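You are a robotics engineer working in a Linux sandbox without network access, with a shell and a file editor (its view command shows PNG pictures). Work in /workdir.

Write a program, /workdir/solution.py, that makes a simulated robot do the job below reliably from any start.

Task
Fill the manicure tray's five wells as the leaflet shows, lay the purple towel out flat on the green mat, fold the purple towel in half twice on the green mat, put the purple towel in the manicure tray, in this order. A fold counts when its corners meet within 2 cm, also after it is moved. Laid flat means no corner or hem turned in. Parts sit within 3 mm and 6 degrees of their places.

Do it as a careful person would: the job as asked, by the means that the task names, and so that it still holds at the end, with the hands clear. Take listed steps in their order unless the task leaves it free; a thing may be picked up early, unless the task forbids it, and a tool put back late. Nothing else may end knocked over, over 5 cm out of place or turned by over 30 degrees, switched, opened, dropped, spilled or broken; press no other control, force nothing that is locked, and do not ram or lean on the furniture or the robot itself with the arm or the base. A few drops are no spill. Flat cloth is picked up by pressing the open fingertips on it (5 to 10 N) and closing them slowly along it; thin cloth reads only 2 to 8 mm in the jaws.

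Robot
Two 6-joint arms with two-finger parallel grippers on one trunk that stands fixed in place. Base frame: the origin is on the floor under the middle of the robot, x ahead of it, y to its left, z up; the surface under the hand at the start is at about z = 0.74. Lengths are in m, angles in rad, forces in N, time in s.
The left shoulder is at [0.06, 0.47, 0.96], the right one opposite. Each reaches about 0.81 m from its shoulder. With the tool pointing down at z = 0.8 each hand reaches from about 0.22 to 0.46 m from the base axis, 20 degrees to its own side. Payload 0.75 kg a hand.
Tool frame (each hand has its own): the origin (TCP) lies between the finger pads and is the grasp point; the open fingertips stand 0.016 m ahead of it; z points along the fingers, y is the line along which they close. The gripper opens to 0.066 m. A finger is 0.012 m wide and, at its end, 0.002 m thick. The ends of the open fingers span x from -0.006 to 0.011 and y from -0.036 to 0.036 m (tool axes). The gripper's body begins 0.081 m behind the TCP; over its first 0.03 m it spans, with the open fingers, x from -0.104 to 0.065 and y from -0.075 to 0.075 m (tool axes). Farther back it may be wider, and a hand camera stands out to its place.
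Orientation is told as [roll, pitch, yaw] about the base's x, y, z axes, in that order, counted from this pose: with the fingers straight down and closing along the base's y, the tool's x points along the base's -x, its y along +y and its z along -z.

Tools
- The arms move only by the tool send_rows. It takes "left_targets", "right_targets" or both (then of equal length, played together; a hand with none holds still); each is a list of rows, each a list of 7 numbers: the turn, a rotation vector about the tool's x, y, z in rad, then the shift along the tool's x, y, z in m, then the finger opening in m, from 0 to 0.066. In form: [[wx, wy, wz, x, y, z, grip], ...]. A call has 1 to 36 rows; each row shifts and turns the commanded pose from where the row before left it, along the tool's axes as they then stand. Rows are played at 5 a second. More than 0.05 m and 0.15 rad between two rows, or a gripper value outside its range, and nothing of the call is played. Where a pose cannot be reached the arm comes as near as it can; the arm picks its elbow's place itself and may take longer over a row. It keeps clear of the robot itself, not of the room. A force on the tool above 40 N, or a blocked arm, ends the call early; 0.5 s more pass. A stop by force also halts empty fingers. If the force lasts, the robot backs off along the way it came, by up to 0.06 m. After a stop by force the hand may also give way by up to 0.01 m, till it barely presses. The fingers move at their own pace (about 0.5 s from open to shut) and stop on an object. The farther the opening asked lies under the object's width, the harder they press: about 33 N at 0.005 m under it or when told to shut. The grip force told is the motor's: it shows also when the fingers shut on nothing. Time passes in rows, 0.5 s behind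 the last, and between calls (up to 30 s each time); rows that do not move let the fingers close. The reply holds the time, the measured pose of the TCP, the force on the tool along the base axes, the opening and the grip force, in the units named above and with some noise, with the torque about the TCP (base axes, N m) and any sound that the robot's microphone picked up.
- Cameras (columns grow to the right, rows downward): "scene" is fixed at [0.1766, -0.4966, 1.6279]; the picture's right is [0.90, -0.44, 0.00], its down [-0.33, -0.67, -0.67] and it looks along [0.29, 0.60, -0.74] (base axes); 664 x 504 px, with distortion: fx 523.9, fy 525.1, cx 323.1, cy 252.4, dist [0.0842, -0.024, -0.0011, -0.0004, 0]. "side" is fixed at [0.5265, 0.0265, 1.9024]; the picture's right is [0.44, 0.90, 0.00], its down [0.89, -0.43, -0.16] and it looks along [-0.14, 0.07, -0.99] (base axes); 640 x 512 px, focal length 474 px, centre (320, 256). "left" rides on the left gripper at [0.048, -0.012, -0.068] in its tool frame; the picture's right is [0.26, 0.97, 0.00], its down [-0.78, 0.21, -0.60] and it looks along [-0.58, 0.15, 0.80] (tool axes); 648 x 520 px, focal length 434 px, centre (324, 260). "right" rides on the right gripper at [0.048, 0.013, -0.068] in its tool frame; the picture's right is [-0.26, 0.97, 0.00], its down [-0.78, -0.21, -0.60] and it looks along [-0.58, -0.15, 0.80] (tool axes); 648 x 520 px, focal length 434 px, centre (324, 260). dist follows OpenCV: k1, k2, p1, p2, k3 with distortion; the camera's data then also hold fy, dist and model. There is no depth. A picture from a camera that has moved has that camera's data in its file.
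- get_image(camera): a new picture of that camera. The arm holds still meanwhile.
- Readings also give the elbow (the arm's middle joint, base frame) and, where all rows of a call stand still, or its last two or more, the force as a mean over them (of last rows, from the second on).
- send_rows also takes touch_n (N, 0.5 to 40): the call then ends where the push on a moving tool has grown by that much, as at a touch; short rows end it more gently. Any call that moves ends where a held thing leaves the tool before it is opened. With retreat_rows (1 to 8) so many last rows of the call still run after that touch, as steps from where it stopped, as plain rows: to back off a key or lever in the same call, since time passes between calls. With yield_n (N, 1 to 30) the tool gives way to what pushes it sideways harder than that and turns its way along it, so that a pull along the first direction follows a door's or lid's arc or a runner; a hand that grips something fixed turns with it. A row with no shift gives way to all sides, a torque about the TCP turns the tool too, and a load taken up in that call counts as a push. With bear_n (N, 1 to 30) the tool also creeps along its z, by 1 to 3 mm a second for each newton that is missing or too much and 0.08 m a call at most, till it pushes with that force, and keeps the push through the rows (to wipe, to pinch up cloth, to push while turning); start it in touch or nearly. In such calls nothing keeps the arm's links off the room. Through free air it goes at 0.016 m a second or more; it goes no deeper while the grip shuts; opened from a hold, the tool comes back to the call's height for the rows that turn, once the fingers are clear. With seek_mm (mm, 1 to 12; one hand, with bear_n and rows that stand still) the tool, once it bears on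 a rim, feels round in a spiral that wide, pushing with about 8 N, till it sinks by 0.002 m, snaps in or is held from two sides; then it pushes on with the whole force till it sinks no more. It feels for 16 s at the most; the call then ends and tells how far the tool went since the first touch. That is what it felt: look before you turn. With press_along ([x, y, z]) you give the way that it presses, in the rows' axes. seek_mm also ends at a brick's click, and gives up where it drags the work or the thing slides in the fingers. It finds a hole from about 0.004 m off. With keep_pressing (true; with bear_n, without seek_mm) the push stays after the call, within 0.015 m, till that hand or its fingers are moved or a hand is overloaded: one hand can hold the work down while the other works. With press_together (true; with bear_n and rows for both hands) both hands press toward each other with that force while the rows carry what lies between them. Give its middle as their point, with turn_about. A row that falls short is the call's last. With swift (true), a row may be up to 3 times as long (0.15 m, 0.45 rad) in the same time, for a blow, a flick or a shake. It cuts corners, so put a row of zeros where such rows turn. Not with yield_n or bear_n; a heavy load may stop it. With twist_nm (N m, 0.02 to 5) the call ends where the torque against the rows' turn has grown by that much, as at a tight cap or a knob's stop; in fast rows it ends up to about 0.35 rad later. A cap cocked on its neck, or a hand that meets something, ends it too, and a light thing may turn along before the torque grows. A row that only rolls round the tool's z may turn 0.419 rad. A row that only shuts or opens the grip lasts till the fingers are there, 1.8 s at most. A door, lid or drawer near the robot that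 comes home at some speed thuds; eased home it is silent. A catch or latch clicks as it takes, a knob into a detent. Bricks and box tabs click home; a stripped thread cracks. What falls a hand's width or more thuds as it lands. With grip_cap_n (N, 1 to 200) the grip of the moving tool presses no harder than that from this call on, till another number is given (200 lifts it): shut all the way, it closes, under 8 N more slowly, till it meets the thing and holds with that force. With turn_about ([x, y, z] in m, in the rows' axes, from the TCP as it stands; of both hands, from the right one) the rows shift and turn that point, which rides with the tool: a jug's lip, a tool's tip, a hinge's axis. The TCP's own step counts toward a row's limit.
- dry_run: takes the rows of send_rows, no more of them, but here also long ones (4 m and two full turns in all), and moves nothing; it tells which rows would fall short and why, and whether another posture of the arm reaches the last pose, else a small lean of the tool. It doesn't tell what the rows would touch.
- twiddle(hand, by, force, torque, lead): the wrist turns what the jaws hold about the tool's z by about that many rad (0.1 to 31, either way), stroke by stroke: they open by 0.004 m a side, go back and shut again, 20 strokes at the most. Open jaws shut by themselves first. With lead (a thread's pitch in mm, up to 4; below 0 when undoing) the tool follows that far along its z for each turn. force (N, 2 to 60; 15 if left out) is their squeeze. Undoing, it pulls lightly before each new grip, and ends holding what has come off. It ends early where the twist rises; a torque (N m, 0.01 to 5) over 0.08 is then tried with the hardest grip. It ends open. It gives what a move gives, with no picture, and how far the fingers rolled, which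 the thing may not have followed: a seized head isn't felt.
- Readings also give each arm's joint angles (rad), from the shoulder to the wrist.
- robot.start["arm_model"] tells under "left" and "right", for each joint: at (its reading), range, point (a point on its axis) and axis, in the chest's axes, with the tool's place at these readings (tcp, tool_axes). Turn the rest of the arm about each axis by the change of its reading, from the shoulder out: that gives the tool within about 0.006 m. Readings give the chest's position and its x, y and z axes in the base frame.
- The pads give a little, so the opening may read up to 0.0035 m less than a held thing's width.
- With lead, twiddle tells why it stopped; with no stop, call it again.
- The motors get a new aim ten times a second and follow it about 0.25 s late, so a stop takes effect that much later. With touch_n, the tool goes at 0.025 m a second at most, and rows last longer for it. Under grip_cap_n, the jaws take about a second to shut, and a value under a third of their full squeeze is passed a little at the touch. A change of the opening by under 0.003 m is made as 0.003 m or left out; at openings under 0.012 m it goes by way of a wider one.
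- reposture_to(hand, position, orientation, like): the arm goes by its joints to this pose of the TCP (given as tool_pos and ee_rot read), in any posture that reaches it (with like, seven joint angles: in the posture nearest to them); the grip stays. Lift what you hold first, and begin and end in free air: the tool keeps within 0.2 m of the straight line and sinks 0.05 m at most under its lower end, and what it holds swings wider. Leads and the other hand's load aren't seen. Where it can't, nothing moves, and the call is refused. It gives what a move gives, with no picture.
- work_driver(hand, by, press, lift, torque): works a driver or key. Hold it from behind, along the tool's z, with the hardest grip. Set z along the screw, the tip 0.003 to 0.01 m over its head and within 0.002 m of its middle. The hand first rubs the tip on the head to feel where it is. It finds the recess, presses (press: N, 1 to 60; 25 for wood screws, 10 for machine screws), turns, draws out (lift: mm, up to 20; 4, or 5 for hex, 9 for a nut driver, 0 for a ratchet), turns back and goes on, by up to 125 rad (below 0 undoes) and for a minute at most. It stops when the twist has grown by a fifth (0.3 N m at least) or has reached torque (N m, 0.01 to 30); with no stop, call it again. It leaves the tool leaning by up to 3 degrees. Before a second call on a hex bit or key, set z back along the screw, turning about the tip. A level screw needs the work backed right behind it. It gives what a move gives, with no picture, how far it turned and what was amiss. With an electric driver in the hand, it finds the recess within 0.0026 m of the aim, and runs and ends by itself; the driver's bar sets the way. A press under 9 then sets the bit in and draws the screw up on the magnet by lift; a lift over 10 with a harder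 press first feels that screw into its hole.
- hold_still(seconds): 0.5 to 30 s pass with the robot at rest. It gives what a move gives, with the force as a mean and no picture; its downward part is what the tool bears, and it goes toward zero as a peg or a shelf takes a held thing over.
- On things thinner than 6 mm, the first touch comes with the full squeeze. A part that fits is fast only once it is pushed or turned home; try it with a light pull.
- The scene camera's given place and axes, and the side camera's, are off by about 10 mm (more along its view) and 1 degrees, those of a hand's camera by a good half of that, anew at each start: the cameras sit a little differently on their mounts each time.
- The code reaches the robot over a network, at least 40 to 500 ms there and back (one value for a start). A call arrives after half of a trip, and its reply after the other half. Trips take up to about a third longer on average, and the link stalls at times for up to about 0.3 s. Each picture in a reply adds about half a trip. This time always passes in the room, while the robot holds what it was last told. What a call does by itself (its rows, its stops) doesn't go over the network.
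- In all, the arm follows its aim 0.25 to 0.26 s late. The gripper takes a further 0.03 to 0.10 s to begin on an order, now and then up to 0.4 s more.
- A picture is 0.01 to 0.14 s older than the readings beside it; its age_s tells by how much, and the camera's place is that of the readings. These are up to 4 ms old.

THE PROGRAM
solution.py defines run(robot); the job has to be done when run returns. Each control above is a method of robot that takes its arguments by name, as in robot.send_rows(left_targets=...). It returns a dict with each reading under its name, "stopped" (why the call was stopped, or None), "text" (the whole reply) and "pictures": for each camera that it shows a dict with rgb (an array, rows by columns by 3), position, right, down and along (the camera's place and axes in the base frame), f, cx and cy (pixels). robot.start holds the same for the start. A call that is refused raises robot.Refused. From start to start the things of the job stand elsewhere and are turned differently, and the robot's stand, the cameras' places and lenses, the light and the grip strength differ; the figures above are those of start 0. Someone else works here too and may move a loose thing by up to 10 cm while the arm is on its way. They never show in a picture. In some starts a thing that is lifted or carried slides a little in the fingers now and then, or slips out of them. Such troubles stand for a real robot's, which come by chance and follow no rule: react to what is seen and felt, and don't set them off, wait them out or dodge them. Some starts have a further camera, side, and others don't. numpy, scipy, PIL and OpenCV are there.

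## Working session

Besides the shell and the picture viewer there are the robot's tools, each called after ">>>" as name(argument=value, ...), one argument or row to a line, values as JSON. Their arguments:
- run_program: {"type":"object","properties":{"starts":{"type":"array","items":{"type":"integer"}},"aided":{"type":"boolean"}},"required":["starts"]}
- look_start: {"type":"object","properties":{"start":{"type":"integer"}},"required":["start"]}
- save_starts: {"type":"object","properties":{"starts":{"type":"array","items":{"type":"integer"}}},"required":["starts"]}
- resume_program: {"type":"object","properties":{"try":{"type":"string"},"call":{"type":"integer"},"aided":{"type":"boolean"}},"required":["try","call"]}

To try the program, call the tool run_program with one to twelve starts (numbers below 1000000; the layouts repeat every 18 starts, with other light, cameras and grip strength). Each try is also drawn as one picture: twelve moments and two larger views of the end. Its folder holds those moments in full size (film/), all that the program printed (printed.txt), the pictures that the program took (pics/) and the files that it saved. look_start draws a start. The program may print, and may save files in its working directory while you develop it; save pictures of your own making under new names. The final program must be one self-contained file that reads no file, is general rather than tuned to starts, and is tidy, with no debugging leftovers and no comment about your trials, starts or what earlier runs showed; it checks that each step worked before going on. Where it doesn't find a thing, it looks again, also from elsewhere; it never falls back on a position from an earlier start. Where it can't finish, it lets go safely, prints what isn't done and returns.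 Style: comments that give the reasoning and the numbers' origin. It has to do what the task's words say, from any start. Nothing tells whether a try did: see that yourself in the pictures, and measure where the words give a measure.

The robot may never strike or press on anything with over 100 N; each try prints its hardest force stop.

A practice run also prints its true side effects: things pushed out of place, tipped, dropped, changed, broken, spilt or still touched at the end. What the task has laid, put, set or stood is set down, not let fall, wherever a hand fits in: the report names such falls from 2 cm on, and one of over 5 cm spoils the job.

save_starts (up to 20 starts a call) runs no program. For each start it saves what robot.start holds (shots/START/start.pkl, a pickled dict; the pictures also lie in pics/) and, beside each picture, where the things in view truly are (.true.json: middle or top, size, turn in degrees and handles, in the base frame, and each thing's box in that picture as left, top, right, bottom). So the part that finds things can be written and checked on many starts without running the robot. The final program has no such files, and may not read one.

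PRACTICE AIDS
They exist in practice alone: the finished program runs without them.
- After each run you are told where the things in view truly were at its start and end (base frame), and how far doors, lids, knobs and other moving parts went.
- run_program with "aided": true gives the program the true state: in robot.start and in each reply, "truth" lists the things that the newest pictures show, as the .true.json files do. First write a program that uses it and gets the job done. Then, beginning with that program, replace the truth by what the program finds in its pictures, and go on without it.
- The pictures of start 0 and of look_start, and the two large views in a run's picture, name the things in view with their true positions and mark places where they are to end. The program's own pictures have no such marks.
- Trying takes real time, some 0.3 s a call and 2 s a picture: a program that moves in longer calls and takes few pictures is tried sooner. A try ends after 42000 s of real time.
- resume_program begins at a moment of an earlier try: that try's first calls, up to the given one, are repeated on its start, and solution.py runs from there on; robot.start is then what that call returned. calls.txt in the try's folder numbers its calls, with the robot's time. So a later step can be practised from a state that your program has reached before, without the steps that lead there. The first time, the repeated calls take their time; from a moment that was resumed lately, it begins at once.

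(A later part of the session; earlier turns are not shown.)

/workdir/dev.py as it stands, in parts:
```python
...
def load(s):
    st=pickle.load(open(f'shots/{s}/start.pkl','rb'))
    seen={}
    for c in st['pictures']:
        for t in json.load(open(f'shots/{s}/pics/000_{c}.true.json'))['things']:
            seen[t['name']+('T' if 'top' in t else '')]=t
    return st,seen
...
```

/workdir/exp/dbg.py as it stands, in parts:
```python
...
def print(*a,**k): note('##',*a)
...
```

```bash
cd /workdir; cat src/d_rig.py; cat exp/dbg.py
```

```text
# ======================================================================================
# Moving the arms
# ======================================================================================

OTHER = {"left": "right", "right": "left"}
SOFTNESS = np.array([0, 0.0025, 0.0023, 0.023, 0.01, 0])   # rad per N m by which each joint reads off its command


class Setback(Exception):
    """A step went wrong in a way that a fresh look and a new attempt may mend."""


class Failure(Exception):
    """The job cannot be finished."""


def box_points(low, high, spacing):
    """Points that cover the surface of a box."""
    axes = [np.linspace(a, b, max(2, int(round((b - a) / spacing)) + 1)) for a, b in zip(low, high)]
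    points = np.stack(np.meshgrid(*axes), axis=-1).reshape(-1, 3)
    return points[np.any((points == low) | (points == high), axis=1)]


def finger_points():
    points = []
    for z in (0.016, 0.010, 0.003, -0.005, -0.014, -0.024, -0.034, -0.045, -0.057, -0.07):
        x0, x1, y0, y1 = (np.interp(-z, -FINGER[:, 0], FINGER[:, i]) for i in range(1, 5))
        points += [[x, y, z] for x in np.linspace(x0, x1, 2 + int((x1 - x0) / 0.011)) for y in (y0, y1)]
    return np.array(points)


# The rigid parts of a hand in its tool frame, measured in the other hand's pictures:
# rail, motor and wrist, the bracket on one side, the camera on the other.
HAND_BOXES = (((-0.025, -0.075, -0.105), (0.025, 0.075, -0.081)), ((-0.035, -0.035, -0.235), (0.035, 0.035, -0.105)),
              ((-0.106, -0.028, -0.148), (-0.05, 0.028, -0.103)), ((0.04, -0.025, -0.092), (0.066, 0.025, -0.068)))
HAND_POINTS = np.vstack([box_points(low, high, 0.024) for low, high in HAND_BOXES])
FINGER_POINTS = finger_points()
ELBOW_POINTS = 0.06 * np.vstack([np.eye(3)[:2], -np.eye(3)[:2]])


def jaw_points(width):
    one = FINGER_POINTS + [0, width / 2, 0]
    return np.vstack([one, one * [1, -1, 1]])


def arm_points(side, tool):
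    """Points on the hand, without its fingers, on the forearm's underside and flanks, and round the elbow."""
    q = joints_for(side, tool)
    elbow = SHOULDER[side] + turn_z(MIRROR[side] * q[0]) @ turn([0, q[1], 0]) @ UPPER_ARM
    spine = np.linspace(tool.outer([0, 0, -HAND]), elbow, 10)[:7]
    flank = 0.04 * at_height(left_of(outward(side, elbow)), 0.0)
    return np.vstack([tool.outer(HAND_POINTS), spine - 0.035 * UP, spine + flank, spine - flank, elbow + ELBOW_POINTS])


def box_distance(points, low, high):
    beyond = np.maximum(np.asarray(low) - points, points - np.asarray(high))
    return norm(np.maximum(beyond, 0)) + np.minimum(beyond.max(axis=-1), 0)


class Rig:
    """The robot, driven by true tool poses in the table's frame."""

    def __init__(self, robot):
        self.robot, self.reply = robot, robot.start
        self.cal = Calibration(robot.start)
        self.fixed_cameras = [name for name in robot.start["pictures"] if name not in SHOULDER]
        self.command = {side: read_pose(self.reply, side) for side in SHOULDER}   # rows count from this
        self.aim = dict(self.command)                          # where each tool is meant to be
        self.trim = {side: np.zeros(6) for side in SHOULDER}   # extra command that overcomes friction
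        self.grip = {side: OPEN for side in SHOULDER}
        self.adrift = set(SHOULDER)                            # arms whose command is only guessed
        self.gains = {}

    # ---- sensing ----

    def tool(self, side):
        return self.cal.true_tool(side, read_pose(self.reply, side), read_joints(self.reply, side))

    def width(self, side):
        return self.reply[side + "_width"]

    def look(self, camera, picture=None):
        picture = picture or self.robot.get_image(camera=camera)["pictures"][camera]
        view = View(camera, picture, self.gains.get(camera))
        self.gains[camera] = view.gains
        if camera in SHOULDER:
            view.joints = read_joints(self.reply, camera)
            self.hide_fingers(view, self.width(camera))
        view.pose, view.tray = self.cal.camera_pose(view), self.cal.frame("tray")
        for side in SHOULDER.keys() - {camera}:
            self._hide_arm(view, side)
        return view

    def hide_fingers(self, view, width):
        for sign in (-1, 1):
            for i in range(4):
                corners = view.project(finger_corners(FINGER[i:i + 2], width, sign), self.cal.mount[view.camera])
                view.hidden |= grown(hull_mask(view.shape, corners), 3 if i == 0 else 8)

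    def _hide_arm(self, view, side):
        tool = self.tool(side)
        joints = joint_frames(side, read_joints(self.reply, side))[0]
        cube = box_points([-0.045] * 3, [0.045] * 3, 1)
        solids = [tool.outer(box_points(low, high, 1)) for low, high in HAND_BOXES]
        solids += [tool.outer(finger_corners(FINGER, self.width(side), sign)) for sign in (-1, 1)]
        solids += [np.vstack([cube + joints[i], cube + joints[i + 1]]) for i in (1, 2)]
        mask = np.zeros(view.shape, bool)
        for solid in solids:
            if view.pose.inner(solid)[:, 2].min() > 0.03:
                mask |= hull_mask(view.shape, view.project(solid))
        view.hidden |= grown(mask, 3)

    # ---- moving ----

    def follow(self, paths, step=0.03, grips=None, rest=0, **options):
        """Take one or both tools through their lists of poses, in step with each other.

        `step` is the most metres per row, `grips` the openings to reach evenly on the way,
        and `rest` the number of still rows at the end.
        """
        for side in paths:
            if read_joints(self.reply, side)[2] < JOINT_LOW[2]:   # the elbow is straight, or bent the wrong way
                self.refresh_command(side, 0.04)
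        lines = {side: [self.command[side]] + [self._command_for(side, pose) for pose in path] for side, path in paths.items()}
        # Rows that each leg needs; a row may turn by 0.15 rad at the most.
        legs = np.max([[max(norm(b.p - a.p) / step, norm(a.twist_to(b)[:3]) / min(0.14, 8 * step), 1e-6)
                        for a, b in zip(line, line[1:])] for line in lines.values()], axis=0)
        stops = np.r_[0, np.cumsum(legs)]
        count = int(np.ceil(stops[-1]))
        progress = np.interp(np.linspace(0, stops[-1], count + 1), stops, np.arange(len(stops)))
        rows = {}
        for side, line in lines.items():
            poses = [line[int(s)].blend(line[min(int(s) + 1, len(line) - 1)], s % 1) for s in progress]
            poses[1:-1] = [drawn_in(side, pose) for pose in poses[1:-1]]
            openings = np.interp(progress[1:], [0, len(line) - 1], [self.grip[side], {**self.grip, **(grips or {})}[side]])
            moves = [a.inv() @ b for a, b in zip(poses, poses[1:])]
            rows[side] = [[*turn_of(move.R), *move.p, opening] for move, opening in zip(moves, openings)]
            rows[side] += [[0.0] * 6 + [openings[-1]]] * rest
            self.command[side], self.aim[side] = line[-1], paths[side][-1]
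        self._play(rows, options)

    def _command_for(self, side, tool):
        """What to command so that the tool is at a pose once the arm has sagged under its weight."""
        read = self.cal.reading_for(side, tool)
        q = joints_for(side, read)
        frames = joint_frames(side, q)
        sag = frames[2].twist_to(joint_frames(side, q + SOFTNESS * gravity_torques(*frames))[2])
        return within_reach(side, read.nudged(self.trim[side] - sag))

    def set_jaws(self, openings, **options):
        """Run each named hand's jaws through its list of openings; the arms hold still."""
        self._play({side: [[0.0] * 6 + [opening] for opening in series] for side, series in openings.items()}, options)

    def _play(self, rows, options):
        for first in range(0, len(next(iter(rows.values()))), 36):   # a call takes 36 rows at the most
            targets = {side + "_targets": np.array(part[first:first + 36], float).tolist() for side, part in rows.items()}
            self.reply = self.robot.send_rows(**targets, **options)
            self.grip.update({side: targets[side + "_targets"][-1][6] for side in rows})
            if self.reply["stopped"] or any("out of reach" in key for key in self.reply):   # the call ended early
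                lack = max(norm(self.miss(side)[3:]) for side in rows)
                for side in rows:
                    self.command[side], self.aim[side] = read_pose(self.reply, side), self.tool(side)
                    self.trim[side][:] = 0
                    self.adrift.add(side)
                if self.reply["stopped"] or lack > 0.05:
                    raise Setback(f"a move ended early: {self.reply['stopped'] or 'it led out of reach'}")
                return

    def move(self, side, pose, step=0.03, **options):
        self.follow({side: [pose]}, step, **options)

    def refresh_command(self, side, spare=0.004):
        """Make the commanded pose known by naming it outright, with that much of the arm's stretch to spare."""
        pose = within_reach(side, drawn_in(side, self.command[side], spare))
        with contextlib.suppress(self.robot.Refused):   # the guess is good to a centimetre, which the trim makes up for
            self.reply = self.robot.reposture_to(
                hand=side, position=pose.p.tolist(), like=np.insert(joints_for(side, pose), 2, 0.0).tolist(),
                orientation=Rotation.from_matrix(pose.R @ DOWN_POSE).as_euler("xyz").tolist())
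            self.command[side] = read_pose(self.reply, side) if self.reply["stopped"] else pose
            self.adrift = self.adrift | {side} if self.reply["stopped"] else self.adrift - {side}

    def miss(self, side):
        """The twist from where the tool is to where it is meant to be."""
        return self.tool(side).twist_to(self.aim[side])

    def retrim(self, side, gain=0.85):
        """Lean the command against the soft joints' lag, for the moves that follow."""
        limit = np.r_[[0.06] * 3, [0.025] * 3]
        self.trim[side] = np.clip(self.trim[side] + gain * self.miss(side), -limit, limit)

    def creep(self, goals, shares, step=0.02):
        """Go straight to the goals in stages, and trim after each.

        Friction holds a joint back by the same amount as long as it keeps its direction,
        so what one stage measures is right for the next.
        """
        starts = dict(self.aim)
        for share in shares:
            self.follow({side: [starts[side].blend(goal, share)] for side, goal in goals.items()}, step)
            for side in goals:
                self.retrim(side)

# ---- development only ----
import pickle, time, traceback
np.set_printoptions(precision=1, suppress=True, linewidth=200)
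LOG=[]; TRUTH={}; T0=time.time()
def T_up(r):
    for t in r.get('truth') or []: TRUTH[t['name']+('T' if 'top' in t else '')]=t
class Spy:
    def __init__(s,robot): s._r=robot; s.start=robot.start; s.Refused=robot.Refused; s.n=0; s.t=0; T_up(robot.start)
    def __getattr__(s,name):
        def f(**kw):
            s.n+=1; r=getattr(s._r,name)(**kw); T_up(r); s.t=r.get('t',s.t)
            if name=='get_image': s.pic=r['pictures'][kw['camera']]
            ex={k:r[k] for k in r if k not in s.start and 'allow' not in k and 'mean' not in k and k not in('taken','truth','stops so far')}
            if ex or r['stopped']: note('!!',name,r['stopped'],ex)
            return r
        return f
SPY=None
import builtins
NOTES=[]
def note(*a): NOTES.append(' '.join(map(str,(f'[{SPY.n} {SPY.t:.0f}s v{len(LOG)}]',)+a)))
def print(*a,**k): note('##',*a)
_look=Rig.look
def look(self,camera,picture=None):
    v=_look(self,camera,picture); p=dict(picture or SPY.pic)
    p['rgb']=cv2.imencode('.jpg',p['rgb'],[cv2.IMWRITE_JPEG_QUALITY,93,cv2.IMWRITE_JPEG_SAMPLING_FACTOR,cv2.IMWRITE_JPEG_SAMPLING_FACTOR_444])[1]
    v.idx=len(LOG); e=dict(n=SPY.n,cam=camera,pic=p,truth=dict(TRUTH),x=self.cal.x.copy(),slot=self.cal.slot,tools={k:(self.tool(k).p,self.tool(k).R,self.width(k)) for k in SHOULDER})
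    LOG.append(e); v.entry=e; LIVE.add(v)
    return v
import weakref
LIVE=weakref.WeakSet()
cv2.setNumThreads(1)
View.__del__=lambda v:hasattr(v,"entry") and freeze(v)
def freeze(v): v.entry.update(pose=(v.pose.p,v.pose.R),gains=v.gains,hidden=np.packbits(v.hidden),joints=v.joints)
Rig.look=look
def dump():
    for v in LIVE: freeze(v)
    pickle.dump(LOG,open('log.pkl','wb'))
def spied(f):
    def run(robot):
        global SPY
        SPY=Spy(robot)
        try: f(SPY)
        except Exception: note(traceback.format_exc()[-900:]);builtins.print(traceback.format_exc()[-200:])
        dump(); note('end real',round(time.time()-T0),'cpu',round(time.process_time()),'MB',__import__('resource').getrusage(0).ru_maxrss//1000);open('notes.txt','w').write('\n'.join(NOTES)+'\n');builtins.print(NOTES[-1])
    return run
NM=dict(zip(PARTS,['remover bottle','nail buffer block','cuticle cream jar','red polish bottle','pink polish bottle']))
def true_pose(b,part):
    if NM[part] not in TRUTH: return None
    W=b.mat@Pose(at_height(TRUTH['green matT']['top'],.74),np.eye(3)).inv();t=TRUTH[NM[part]]
    return W@Pose(t['centre'],turn_z(np.radians(t['yaw']-90))),t['tilt']
def vs_truth(b,part,pose):
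    t=true_pose(b,part)
    if t is None: return ''
    return 'err',(pose.outer(UP*part.height/2)-t[0].p)*1000,'yaw %.0f'%np.degrees(wrap(heading(pose.R[:,0])-heading(t[0].R[:,0]),np.pi/2 if part.square else 2*np.pi)),'tilt %.0f/%s'%(np.degrees(np.arccos(min(1,pose.R[2,2]))),t[1])
def hook(cls,name,after=None,before=None):
    f=getattr(cls,name)
    def g(self,*a,**k):
        if before: before(self,*a)
        r=f(self,*a,**k)
        if after: after(self,r,*a)
        return r
    setattr(cls,name,g)
_fp=fit_part;LAST=[0]
def fit_part(views,part,guesses,modes):
    pose,c=_fp(views,part,guesses,modes);LAST[0]=round(float(c),2)
    for v in views: v.entry['fit']=(PARTS.index(part),pose.p,pose.R,c,guesses[0].p,guesses[0].R,np.array(modes))
    return pose,c
hook(Filling,'locate',lambda s,r,p:note('locate',p.name,r.p*1000,LAST,*vs_truth(s.bench,p,r)))
hook(Filling,'plan',lambda s,r,*a:note('plan',r[0],'lean',LEANS[r[1][1]],r[2].p*1000))
hook(Filling,'expect',lambda s,r,k,*a:note('expect',LAST,'miss',s.rig.miss(k)*1000))
hook(Filling,'measure_hold',lambda s,r,k,*a:note('hold',LAST,'w %.1f'%(s.rig.width(k)*1000),s.bench.loads[k][1].p*1000,'miss',s.rig.miss(k)*1000,*vs_truth(s.bench,s.bench.loads[k][0],r)))
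hook(Filling,'release',before=lambda s,k,p:note('release miss',s.rig.miss(k)*1000,'tray',s.rig.cal.x[s.rig.cal.slot['tray']]*1000))
hook(Bench,'sweep',before=lambda s:note('sweep'))
def _mv(s,r,paths,step=0.03,*a):
    if step<=0.01 and VERB: note('   miss',*[s.miss(k)*1000 for k in paths])
VERB=[1]
hook(Rig,'follow',_mv)
def _tr(s,r,views):
    W=s.mat@Pose(at_height(TRUTH['green matT']['top'],.74),np.eye(3)).inv() if TRUTH else None
    for v in views: v.entry['x']=s.cal.x.copy()
    if W and VERB:
        t=W.inv()@s.tray;tt=TRUTH['manicure tray'];note('   reg',r,'tray err',(t.p-tt['centre'])[:2]*1000,'%.1f'%(np.degrees(heading(t.R[:,0]))-tt['yaw']),tt['centre'])
hook(Bench,'register',_tr)
import os,glob
def _enc(o):
    if isinstance(o,Pose): return ('P',o.p,o.R)
    if isinstance(o,Part): return ('Q',PARTS.index(o))
    if isinstance(o,dict): return ('D',[(_enc(k),_enc(v)) for k,v in o.items()])
    return ('V',o)
def _dec(o):
    return Pose(o[1],o[2]) if o[0]=='P' else PARTS[o[1]] if o[0]=='Q' else {_dec(k):_dec(v) for k,v in o[1]} if o[0]=='D' else o[1]
def ckpt(b,tag,**extra):
    g=b.rig
    d=dict(tag=tag,t=SPY.t,q=np.r_[g.reply['left_joint angles'],g.reply['right_joint angles']],cal=_enc(vars(g.cal)),places=_enc(b.places),extra=_enc(extra),truth=dict(TRUTH),reply={k:v for k,v in g.reply.items() if k!='pictures'},
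           rig=_enc({k:v for k,v in vars(g).items() if k not in('robot','reply','cal')}))
    pickle.dump(d,open(f'ckpt_{SPY.n}.pkl','wb'));note('CKPT',tag)
def restore(robot):
    s=robot.start;best=None
    C=[pickle.load(open(f,'rb')) for f in glob.glob('/workdir/runs/*/ckpt_*.pkl')] if not EMB else pickle.loads(__import__('base64').b64decode(EMB))
    q=np.r_[s['left_joint angles'],s['right_joint angles']] if 'left_joint angles' in s else None
    d=min(C,key=lambda d:abs(d['t']-s['t'])*.01+(0 if q is None else norm(d['q']-q)))
    note('restored',d['tag'],d['t'],s['t'],None if q is None else norm(d['q']-q))
    g=Rig.__new__(Rig);vars(g).update(_dec(d['rig']));g.robot=robot;g.reply=d['reply'];g.cal=Calibration.__new__(Calibration);vars(g.cal).update(_dec(d['cal']))
    g.adrift|=set(SHOULDER)
    b=Bench(g);b.places=_dec(d['places']);TRUTH.update({**d['truth'],**TRUTH})
    return b,d['tag'],_dec(d['extra'])
EMB=None
def tw():
    t=TRUTH.get('purple towel')
    return '' if not t else ' '.join(','.join('%d'%round(x*1000-(740 if i==2 else 0)) for i,x in enumerate(c)) for c in t['own_corners'])+' open %s top %d'%(t['lies_open'],t['top_z']*1000-740)
SPYPICS=[1]
def _spy(s,tag,sides):
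    if SPYPICS:
        for k in sides: s.rig.look(k)
    note('  ',tag,*['%s w%.1f f%.0f miss%s F%s'%(k[0],s.rig.width(k)*1000,s.rig.reply[k+'_finger_force'],s.rig.miss(k)[3:]*1000,s.rig.reply[k+'_contact_force']) for k in sides],tw())
Hands.spy=_spy
def _fpr(s,r,views,*a):
    for v in views: v.entry['pts']=[(at_height(s.outline[::2],MAT_Z+.002),(0,255,255))]
    note('footprint %.4f'%s.area,*['%d,%d:%d'%(*(c[0]*1000),np.degrees(c[2])) for c in s.corners()[:7]],'|',tw())
hook(Footprint,'__init__',_fpr)
hook(Towel,'hang',lambda s,r,k:note('hang',k,'L %.3f'%r,'nip',s.rig.tool(k).outer(NIP)*1000-[0,0,740],tw()))
hook(Towel,'free_hem',lambda s,r,f:note('free_hem',r and ({k:p.wide.p*1000 for k,p in r[0].items()},r[1:])))
hook(Towel,'lies_flat',lambda s,r,f:note('flat?',r,*(f.quad()*1000),cdist(f.quad(),f.outline).min(1)*1000))
_fc=find_corners
def find_corners(views,frame):
    r=_fc(views,frame);note('corners',*[','.join('%d'%round(x) for x in (p+[0,0,frame.p[2]-.74])*1000) for p in r[0]],r[1]*100)
    for v in views: v.entry.update(insp=((frame.p[:2],towards(heading(frame.R[:,0])+.85)),frame.p[2]))
    return r
hook(Towel,'loose_corners',lambda s,r,c,*a:note('RESULT      measured %.1f'%(pdist(r).max()*1000)))
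hook(Footprint,'oblong',before=lambda s,z,p:note('oblong',norm(s.quad()-np.roll(s.quad(),-1,0))*1000,'gap',np.percentile(hull_gap(s.outline,s.quad()),[0,100])*1000))
hook(Bench,'tray_in_place',lambda s,r,v:r or note('tray NOT in place'))
for _n in ('fold_lengthwise','fold_across','draw_near','stow'):
    hook(Towel,_n,before=lambda s,q,*a,_n=_n:(note('quad',*(q*1000)),ckpt(s.bench,_n,q=(q,*a) if a else q)))
hook(Towel,'open_out',before=lambda s,f:ckpt(s.bench,'open_out',at=f.middle))
hook(Towel,'spread',before=lambda s,*a:ckpt(s.bench,'spread',at=s.last_seen))
def _spy(s,tag,sides):
    if tag in SPYPICS:
        for k in sides: s.rig.look(k)
    note('  ',tag,*['%s w%.1f nip%s miss%s'%(k[0],s.rig.width(k)*1000,(s.rig.tool(k).outer(NIP)*1000-[0,0,740]).round().astype(int),(s.rig.miss(k)[3:]*1000).round().astype(int)) for k in sides],tw() if tag in SPYPICS else '')
Hands.spy=_spy
SPYPICS=['up','laid','high','draped']

def truthc(b):
    W=b.mat@Pose(at_height(TRUTH['green matT']['top'],.74),np.eye(3)).inv()
    return W.outer(np.array(TRUTH['purple towel']['own_corners']))
ORDER=[None]
def result(t,tag,q=None):
    if 'purple towel' not in TRUTH: return
    C=truthc(t.bench)*1000
    if tag=='fold1':
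        F=ORDER[0]; o=np.argsort(F[:,1]); r,l=o[:2],o[2:]
        r=r[np.argsort(-F[r,0])]; l=l[np.argsort(F[l,0])]; ORDER.append(np.r_[r,l]); TRUTH['order']=ORDER[-1]
    C=C[TRUTH['order']]
    ax=np.array(axes_of(q))
    if norm(q[1]-q[0])>norm(q[3]-q[0]): ax=ax[::-1]
    D=(C[:,:2]-np.array(q[0])*1000)@ax.T
    f=lambda v:','.join('%d'%round(x) for x in v)
    note('RESULT',tag,'A',f(D[0]-D[1]),'B',f(D[3]-D[2]),*(['B-A',f((D[2]+D[3]-D[0]-D[1])/2),'SPREAD %.0f'%cdist(D,D).max()] if tag!='fold1' else []),'|',*[f(np.r_[d,c[2]-740]) for d,c in zip(D,C)],'|',*[f((p-q[0])@ax.T*1000) for p in q[1:]],'turn %.0f'%np.degrees(heading(ax[0])))
hook(Towel,'fold_lengthwise',lambda s,r,q:result(s,'fold1',r),lambda s,q:TRUTH and ORDER.__setitem__(0,truthc(s.bench)))
hook(Towel,'fold_across',lambda s,r,q:result(s,'fold2',r))
hook(Towel,'lay_packet',lambda s,r,c,w:result(s,'stow' if c[1]>.3 else 'even',r))
def _hand(s,q):
    if 'purple towel' in TRUTH:
        C=truthc(s.bench);note('RESULT hand %+d'%np.sign(np.cross(C[1]-C[0],C[2]-C[1])[2]))
hook(Towel,'fold_lengthwise',before=_hand)
hook(Towel,'swing_packet',lambda s,r,*a:note('   w %.1f'%(s.rig.width('left')*1000)))
ATTEMPTS=4

_bc=ground_corners;INSP=[]
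def ground_corners(views,frame,ground):
    b=ground.__self__
    if 'order' in TRUTH: INSP.append(dict(v=[v.idx for v in views],frame=(frame.p,frame.R),T=frame.inner(truthc(b)[TRUTH['order']]),x=b.cal.x.copy(),slot=b.cal.slot));pickle.dump(INSP,open('insp.pkl','wb'))
    r=_bc(views,frame,ground);note('bottom',*(r*1000).round(),'views',*['%s%d/%d'%(v.camera[0],np.degrees(heading(-frame.inner(v.pose.p))),np.degrees(np.arcsin(unit(frame.inner(v.pose.p)+[0,0,.018])[2]))) for v in views]);return r
hook(Hands,'press_down',lambda s,r,t,h:s.spy('down',t))
hook(Hands,'pinch',lambda s,r,p:s.spy('up',p))
hook(Hands,'settle',lambda s,r,p:s.spy('laid',p))
```

```bash
cd /workdir; cat runs/108_start873/printed.txt | cut -c1-600; sed -n '82,88p;358,366p' runs/108_start873/calls.txt; sed -n 90,130p runs/108_start873/notes.txt | cut -c1-200 | head -20; python3 - <<'E'
import pickle
L=pickle.load(open('runs/108_start873/log.pkl','rb'))
for i in list(range(39,46))+list(range(128,140)):
    e=L[i]; 
    nm='cuticle cream jar' if i<100 else 'red polish bottle'
    t=e['truth'].get(nm)
    print(i,e['n'],e['cam'],{k:v for k,v in (t or {}).items() if k not in('name','box','size')}, e['tools']['left'][0].round(3), round(e['tools']['left'][2],4))
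E
C=1 python3 show.py 4 0.6 108_873 128:136
```

```text
t(part)
    ~~~~~~~~~^^^^^^
  File "solution.py", line 1523, in seat
    raise Failure(f"the {part.name} could not be put in its well")
<run_path>.Failure: the red polish could not be put in its well

[1048 1270s v573] end real 1831 cpu 135 MB 433
82 112.4 s send_rows
83 112.5 s get_image
84 114.5 s send_rows
85 115.7 s send_rows
86 118.4 s send_rows
87 120.0 s send_rows
88 120.8 s reposture_to
358 540.8 s send_rows
359 541.6 s send_rows
360 541.7 s get_image
361 544.2 s send_rows
362 545.4 s send_rows
363 546.7 s send_rows
364 548.7 s send_rows
365 549.5 s reposture_to
366 550.7 s send_rows
[372 560s v133] sweep
[386 576s v143] sweep
[400 591s v153] ## red polish: it is nowhere to be seen
[404 596s v153] sweep
[418 609s v163] sweep
[432 624s v173] sweep
[446 640s v183] ## red polish: it is nowhere to be seen
[450 644s v183] sweep
[464 657s v193] sweep
[478 673s v203] sweep
[492 688s v213] ## red polish: it is nowhere to be seen
[496 693s v213] sweep
[510 706s v223] sweep
[524 721s v233] sweep
[538 736s v243] ## red polish: it is nowhere to be seen
[542 741s v243] sweep
[556 754s v253] sweep
[570 769s v263] sweep
[584 784s v273] ## red polish: it is nowhere to be seen
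[588 789s v273] sweep
39 75 left {'centre': [0.427, 0.437, 0.76], 'yaw': -6.0, 'tilt': 0, 'foot_top_z': [0.74, 0.78]} [0.373 0.463 0.863] 0.0659
40 78 left {'centre': [0.427, 0.437, 0.76], 'yaw': -6.0, 'tilt': 0, 'foot_top_z': [0.74, 0.78]} [0.449 0.439 0.835] 0.0659
41 83 left {'centre': [0.427, 0.437, 0.76], 'yaw': -6.0, 'tilt': 0, 'foot_top_z': [0.74, 0.78]} [0.428 0.438 0.776] 0.0659
42 93 left {'centre': [0.425, 0.449, 0.76], 'yaw': -14.0, 'tilt': 0, 'foot_top_z': [0.74, 0.78]} [0.417 0.428 0.869] 0.0658
43 95 left {'centre': [0.425, 0.449, 0.76], 'yaw': -14.0, 'tilt': 0, 'foot_top_z': [0.74, 0.78]} [0.407 0.474 0.86 ] 0.0658
44 97 left {'centre': [0.425, 0.449, 0.76], 'yaw': -14.0, 'tilt': 0, 'foot_top_z': [0.74, 0.78]} [0.492 0.522 1.037] 0.0658
45 98 right {'centre': [0.425, 0.449, 0.76], 'yaw': -14.0, 'tilt': 0, 'foot_top_z': [0.74, 0.78]} [0.492 0.522 1.037] 0.0658
128 352 left {'centre': [0.306, 0.2, 0.775], 'yaw': 3.0, 'tilt': 0, 'foot_top_z': [0.74, 0.81]} [0.323 0.148 0.878] 0.0659
129 355 left {'centre': [0.306, 0.2, 0.775], 'yaw': 3.0, 'tilt': 0, 'foot_top_z': [0.74, 0.81]} [0.29  0.168 0.848] 0.0659
130 360 left {'centre': [0.306, 0.2, 0.775], 'yaw': 3.0, 'tilt': 0, 'foot_top_z': [0.74, 0.81]} [0.299 0.195 0.794] 0.0659
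131 370 left {'centre': [-8.867, 2.65, -59.988], 'yaw': 3.0, 'tilt': 70, 'foot_top_z': [-60.014, -59.962]} [0.25  0.221 0.883] 0.0659
132 372 left {'centre': [-8.867, 2.65, -59.988], 'yaw': 3.0, 'tilt': 70, 'foot_top_z': [-60.014, -59.962]} [0.278 0.26  0.877] 0.0659
133 374 left {'centre': [-8.867, 2.65, -59.988], 'yaw': 3.0, 'tilt': 70, 'foot_top_z': [-60.014, -59.962]} [0.491 0.524 1.037] 0.0659
134 375 right {'centre': [-8.867, 2.65, -59.988], 'yaw': 3.0, 'tilt': 70, 'foot_top_z': [-60.014, -59.962]} [0.491 0.524 1.037] 0.0659
135 377 left {'centre': [-8.867, 2.65, -59.988], 'yaw': 3.0, 'tilt': 70, 'foot_top_z': [-60.014, -59.962]} [0.292 0.453 1.035] 0.0659
136 378 right {'centre': [-8.867, 2.65, -59.988], 'yaw': 3.0, 'tilt': 70, 'foot_top_z': [-60.014, -59.962]} [0.292 0.453 1.035] 0.0659
137 380 left {'centre': [-8.867, 2.65, -59.988], 'yaw': 3.0, 'tilt': 70, 'foot_top_z': [-60.014, -59.962]} [0.36  0.32  1.035] 0.0659
138 381 right {'centre': [-8.867, 2.65, -59.988], 'yaw': 3.0, 'tilt': 70, 'foot_top_z': [-60.014, -59.962]} [0.36  0.32  1.035] 0.0659
139 383 left {'centre': [-8.867, 2.65, -59.988], 'yaw': 3.0, 'tilt': 70, 'foot_top_z': [-60.014, -59.962]} [0.437 0.478 1.036] 0.0659
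```

View /workdir/v/m.png

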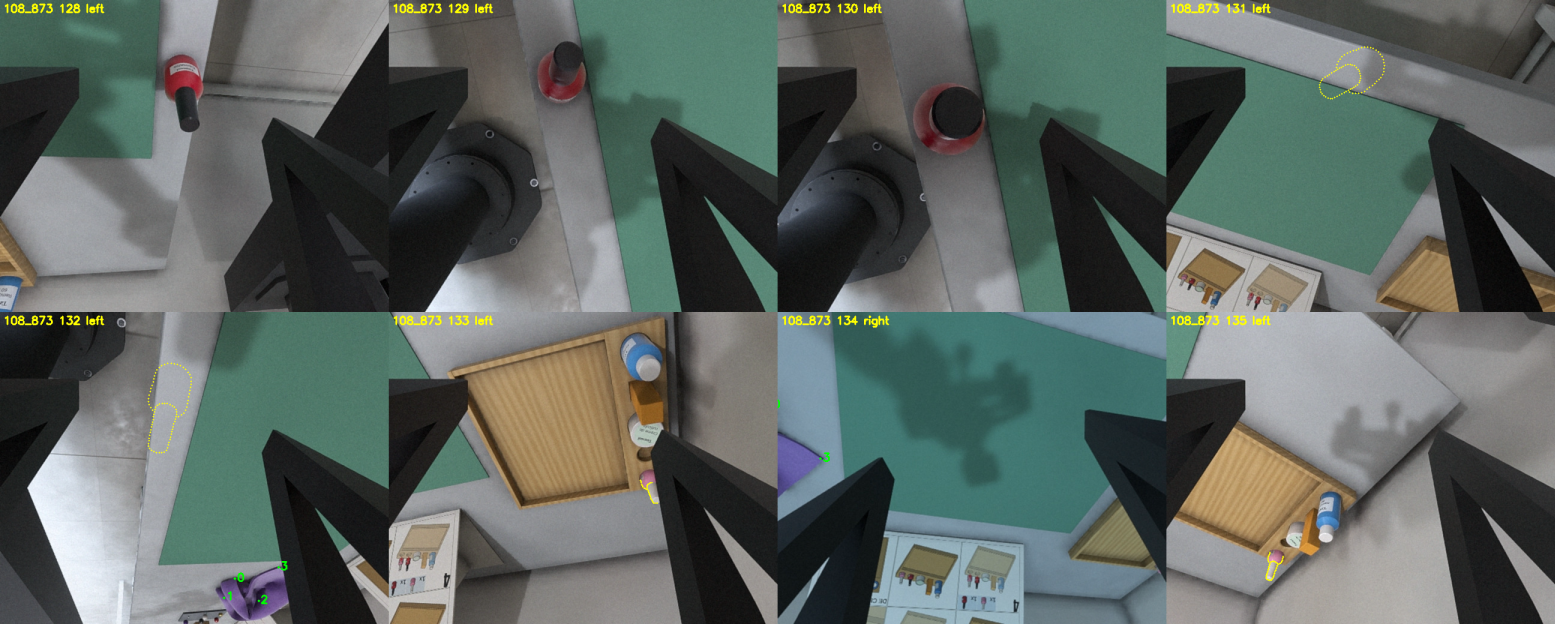

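```bash
cd /workdir; grep -n -v -E "locate|plan |expect|hold |release" runs/108_start874/notes.txt | cut -c1-210 | head -70
```

```text
14:[83 118s v42] ## nail buffer: it is no longer where it was
99:[414 647s v151] RESULT F 0.33 -0.012
100:[417 652s v153] footprint 0.0294 518,-176:62 691,-353:74 570,-144:114 517,-241:116 634,-358:128 612,-359:132 697,-229:133 | 526,-167,3 577,-291,2 704,-331,3 603,-186,33 open 0.26 top 73
101:[417 652s v153] flat? False [ 512.8 -364.3] [ 698.8 -336.7] [ 671.9 -155.4] [ 499.3 -263.4] [78.6  1.1  7.5 27.5]
102:[417 652s v153] CKPT open_out
103:[417 652s v153] first right 0.05
104:[425 672s v153]    down r w50.7 nip[ 533 -236   -2] miss[-2 -1 -4] 
105:[427 677s v153]    up r w6.2 nip[ 549 -230   34] miss[ 6  2 13] 
106:[435 688s v157] hang right L 0.412 nip [433.6 -28.3 537.5] 451,10,539 450,-33,185 373,-55,128 422,32,413 open 0.08 top 567
107:[440 700s v159] footprint 0.0518 159,-663:10 358,5:97 380,20:107 491,-61:134 477,-244:136 439,-327:136 437,-6:140 | 444,-147,218 457,-41,6 354,9,6 417,-124,116 open 0.22 top 276
108:[447 712s v159]    down l w36.3 nip[386   5   7] miss[ -4   5 -14] 
109:[449 717s v159]    up l w3.8 nip[385  -7  34] miss[-2 -2 13] 
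110:[461 737s v163] hang left L 0.435 nip [436.5  26.7 536.5] 461,-6,115 396,72,377 416,59,527 474,11,169 open 0.12 top 558
111:[466 748s v165] footprint 0.0654 338,411:72 336,163:79 445,-77:95 465,363:132 525,103:132 515,198:141 360,-30:145 | 445,-78,6 431,259,72 444,247,234 449,40,6 open 0.34 top 268
112:[473 760s v165]    down r w39.6 nip[441 -67  -9] miss[1 0 2] 
113:[475 765s v165] ## towel: the towel is not in the fingers
114:[483 783s v165] RESULT F 0.2 -0.012
115:[486 789s v167] footprint 0.0241 546,101:86 388,107:98 513,-67:108 581,64:123 402,-16:140 460,-61:151 | 464,3,6 538,105,18 539,65,40 532,61,6 open 0.22 top 91
116:[486 789s v167] flat? False [403.6  -8.9] [584.3 113.2] [550.9 116.4] [379.7 117.7] [ 3.2 32.2 15.9 12.9]
117:[486 789s v167] CKPT open_out
118:[486 789s v167] first left 0.05
119:[493 804s v167]    down l w51.3 nip[547  87   5] miss[  0   0 -11] 
120:[494 805s v167] !! send_rows stopped in row 4 (left hand): the force on the tool passed its limit at 40 N (the readings are from after the stop); the commanded pose is now the measured one {'stopped in row 
121:[494 805s v167] ## towel: a move ended early: stopped in row 4 (left hand): the force on the tool passed its limit at 40 N (the readings are from after the stop); the commanded pose is now the measured one
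122:[500 814s v167] RESULT F 0.2 -0.012
123:[503 819s v169] footprint 0.0244 388,107:98 548,93:99 513,-67:113 585,50:114 402,-14:142 466,-63:153 | 463,3,6 533,95,30 539,63,29 525,58,5 open 0.22 top 85
124:[503 819s v169] flat? False [403.4  -9.6] [595.9  42.8] [571.1 103.9] [380.  117.6] [ 2.8 11.7 19.8 12.6]
125:[503 819s v169] CKPT open_out
126:[503 819s v169] first left 0.05
127:[510 834s v169]    down l w51.3 nip[548  78   5] miss[  1   1 -12] 
128:[511 835s v169] !! send_rows stopped in row 2 (left hand): the force on the tool passed its limit at 40 N (the readings are from after the stop); the commanded pose is now the measured one {'stopped in row 
129:[511 835s v169] ## towel: a move ended early: stopped in row 2 (left hand): the force on the tool passed its limit at 40 N (the readings are from after the stop); the commanded pose is now the measured one
130:[517 844s v169] RESULT F 0.2 0.0
131:[520 850s v171] footprint 0.0244 390,107:96 550,87:99 511,-71:108 587,40:119 399,-12:141 462,-65:151 | 462,1,6 536,90,30 539,57,26 526,52,5 open 0.23 top 80
132:[520 850s v171] flat? False [402.1  -8.5] [627.4 -69.4] [568.2  96.5] [381.4 116. ] [  3.2 100.9  17.2  11.8]
133:[520 850s v171] CKPT open_out
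134:[520 850s v171] first left 0.05
135:[528 868s v171]    down l w50.4 nip[403  94   6] miss[-3  3 -9] 
136:[530 874s v171]    up l w8.1 nip[415  82  38] miss[ 2 -3 11] 
137:[538 884s v175] hang left L 0.364 nip [434.   26.8 538.3] 478,-28,464 481,52,181 464,34,183 417,7,417 open 0.12 top 560
138:[543 896s v177] footprint 0.0505 296,418:49 469,-37:104 368,147:109 388,-29:119 526,113:130 421,369:135 507,170:150 | 435,100,122 471,-13,6 471,-38,10 381,143,97 open 0.23 top 232
139:[549 907s v177]    down r w38.0 nip[462 -29  -9] miss[ 0 -1  1] 
140:[551 912s v177] ## towel: the towel is not in the fingers
141:[559 930s v177] RESULT F 0.2 0.0
142:[562 935s v179] footprint 0.0184 438,-13:87 573,26:104 541,137:116 489,-7:134 414,76:136 412,30:137 490,137:150 | 434,-15,9 540,85,6 491,59,5 442,35,37 open 0.17 top 93
143:[562 935s v179] flat? False [418.9  -8.9] [574.7  15.6] [537.6 148. ] [405.8  72.5] [15.1  8.1 10.   8.3]
144:[562 935s v179] CKPT open_out
145:[562 935s v179] first left 0.05
146:[569 950s v179]    down l w50.4 nip[448  -5  12] miss[ -5   5 -18] 
147:[571 956s v179]    up l w4.2 nip[447  27  36] miss[ 3 -2 14] 
148:[579 966s v183] hang left L 0.402 nip [433.1  25.5 536. ] 427,31,538 464,-7,160 460,28,145 414,84,421 open 0.08 top 557
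149:[584 978s v185] footprint 0.0475 310,413:63 503,-23:73 438,-28:103 374,24:116 455,361:132 | 426,183,235 500,-31,26 439,-31,7 390,251,124 open 0.21 top 244
150:[590 989s v185]    down r w38.0 nip[498 -13 -10] miss[ 0 -1  1] 
151:[592 994s v185] ## towel: the towel is not in the fingers
152:[600 1012s v185] RESULT F 0.2 0.0
153:[603 1017s v187] footprint 0.0179 444,135:111 531,-23:113 424,8:128 539,102:146 559,50:150 492,133:154 | 423,21,50 458,-5,6 433,48,6 463,111,42 open 0.16 top 87
154:[603 1017s v187] flat? False [418.3  -6.5] [541.5 -20.6] [542.6 106.7] [433.7 142.7] [12.2  5.7  5.3 12.1]
155:[603 1017s v187] CKPT open_out
156:[603 1017s v187] first right 0.05
157:[610 1032s v187]    down r w49.9 nip[532  -6  11] miss[ -6  -4 -18] 
158:[612 1038s v187] ## towel: the towel is not in the fingers
159:[616 1046s v187] RESULT F 0.33 -0.012
160:[619 1051s v189] footprint 0.0177 516,-19:107 450,147:109 412,34:129 426,2:139 535,111:146 554,48:150 | 414,38,51 447,11,6 430,62,6 460,122,36 open 0.16 top 86
161:[619 1051s v189] flat? False [405.   15.3] [531.  -13.8] [544.1 109.6] [441.9 156.6] [12.5  6.3  5.9 11.9]
162:[619 1051s v189] CKPT open_out
163:[619 1051s v189] first left 0.05
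164:[627 1066s v189]    down l w51.3 nip[461 134   4] miss[-3  1 -8] 
165:[629 1071s v189]    up l w6.5 nip[465 115  37] miss[ 3 -3 12] 
166:[637 1081s v193] hang left L 0.393 nip [432.9  27.1 535.3] 438,15,143 459,85,378 396,16,470 419,-12,177 open 0.1 top 552
167:[642 1093s v195] footprint 0.0475 290,419:39 380,-43:100 524,-22:101 422,-75:104 376,147:108 435,365:130 473,223:146 | 418,-77,7 424,234,65 369,151,190 379,-46,9 open 0.24 top 244
```

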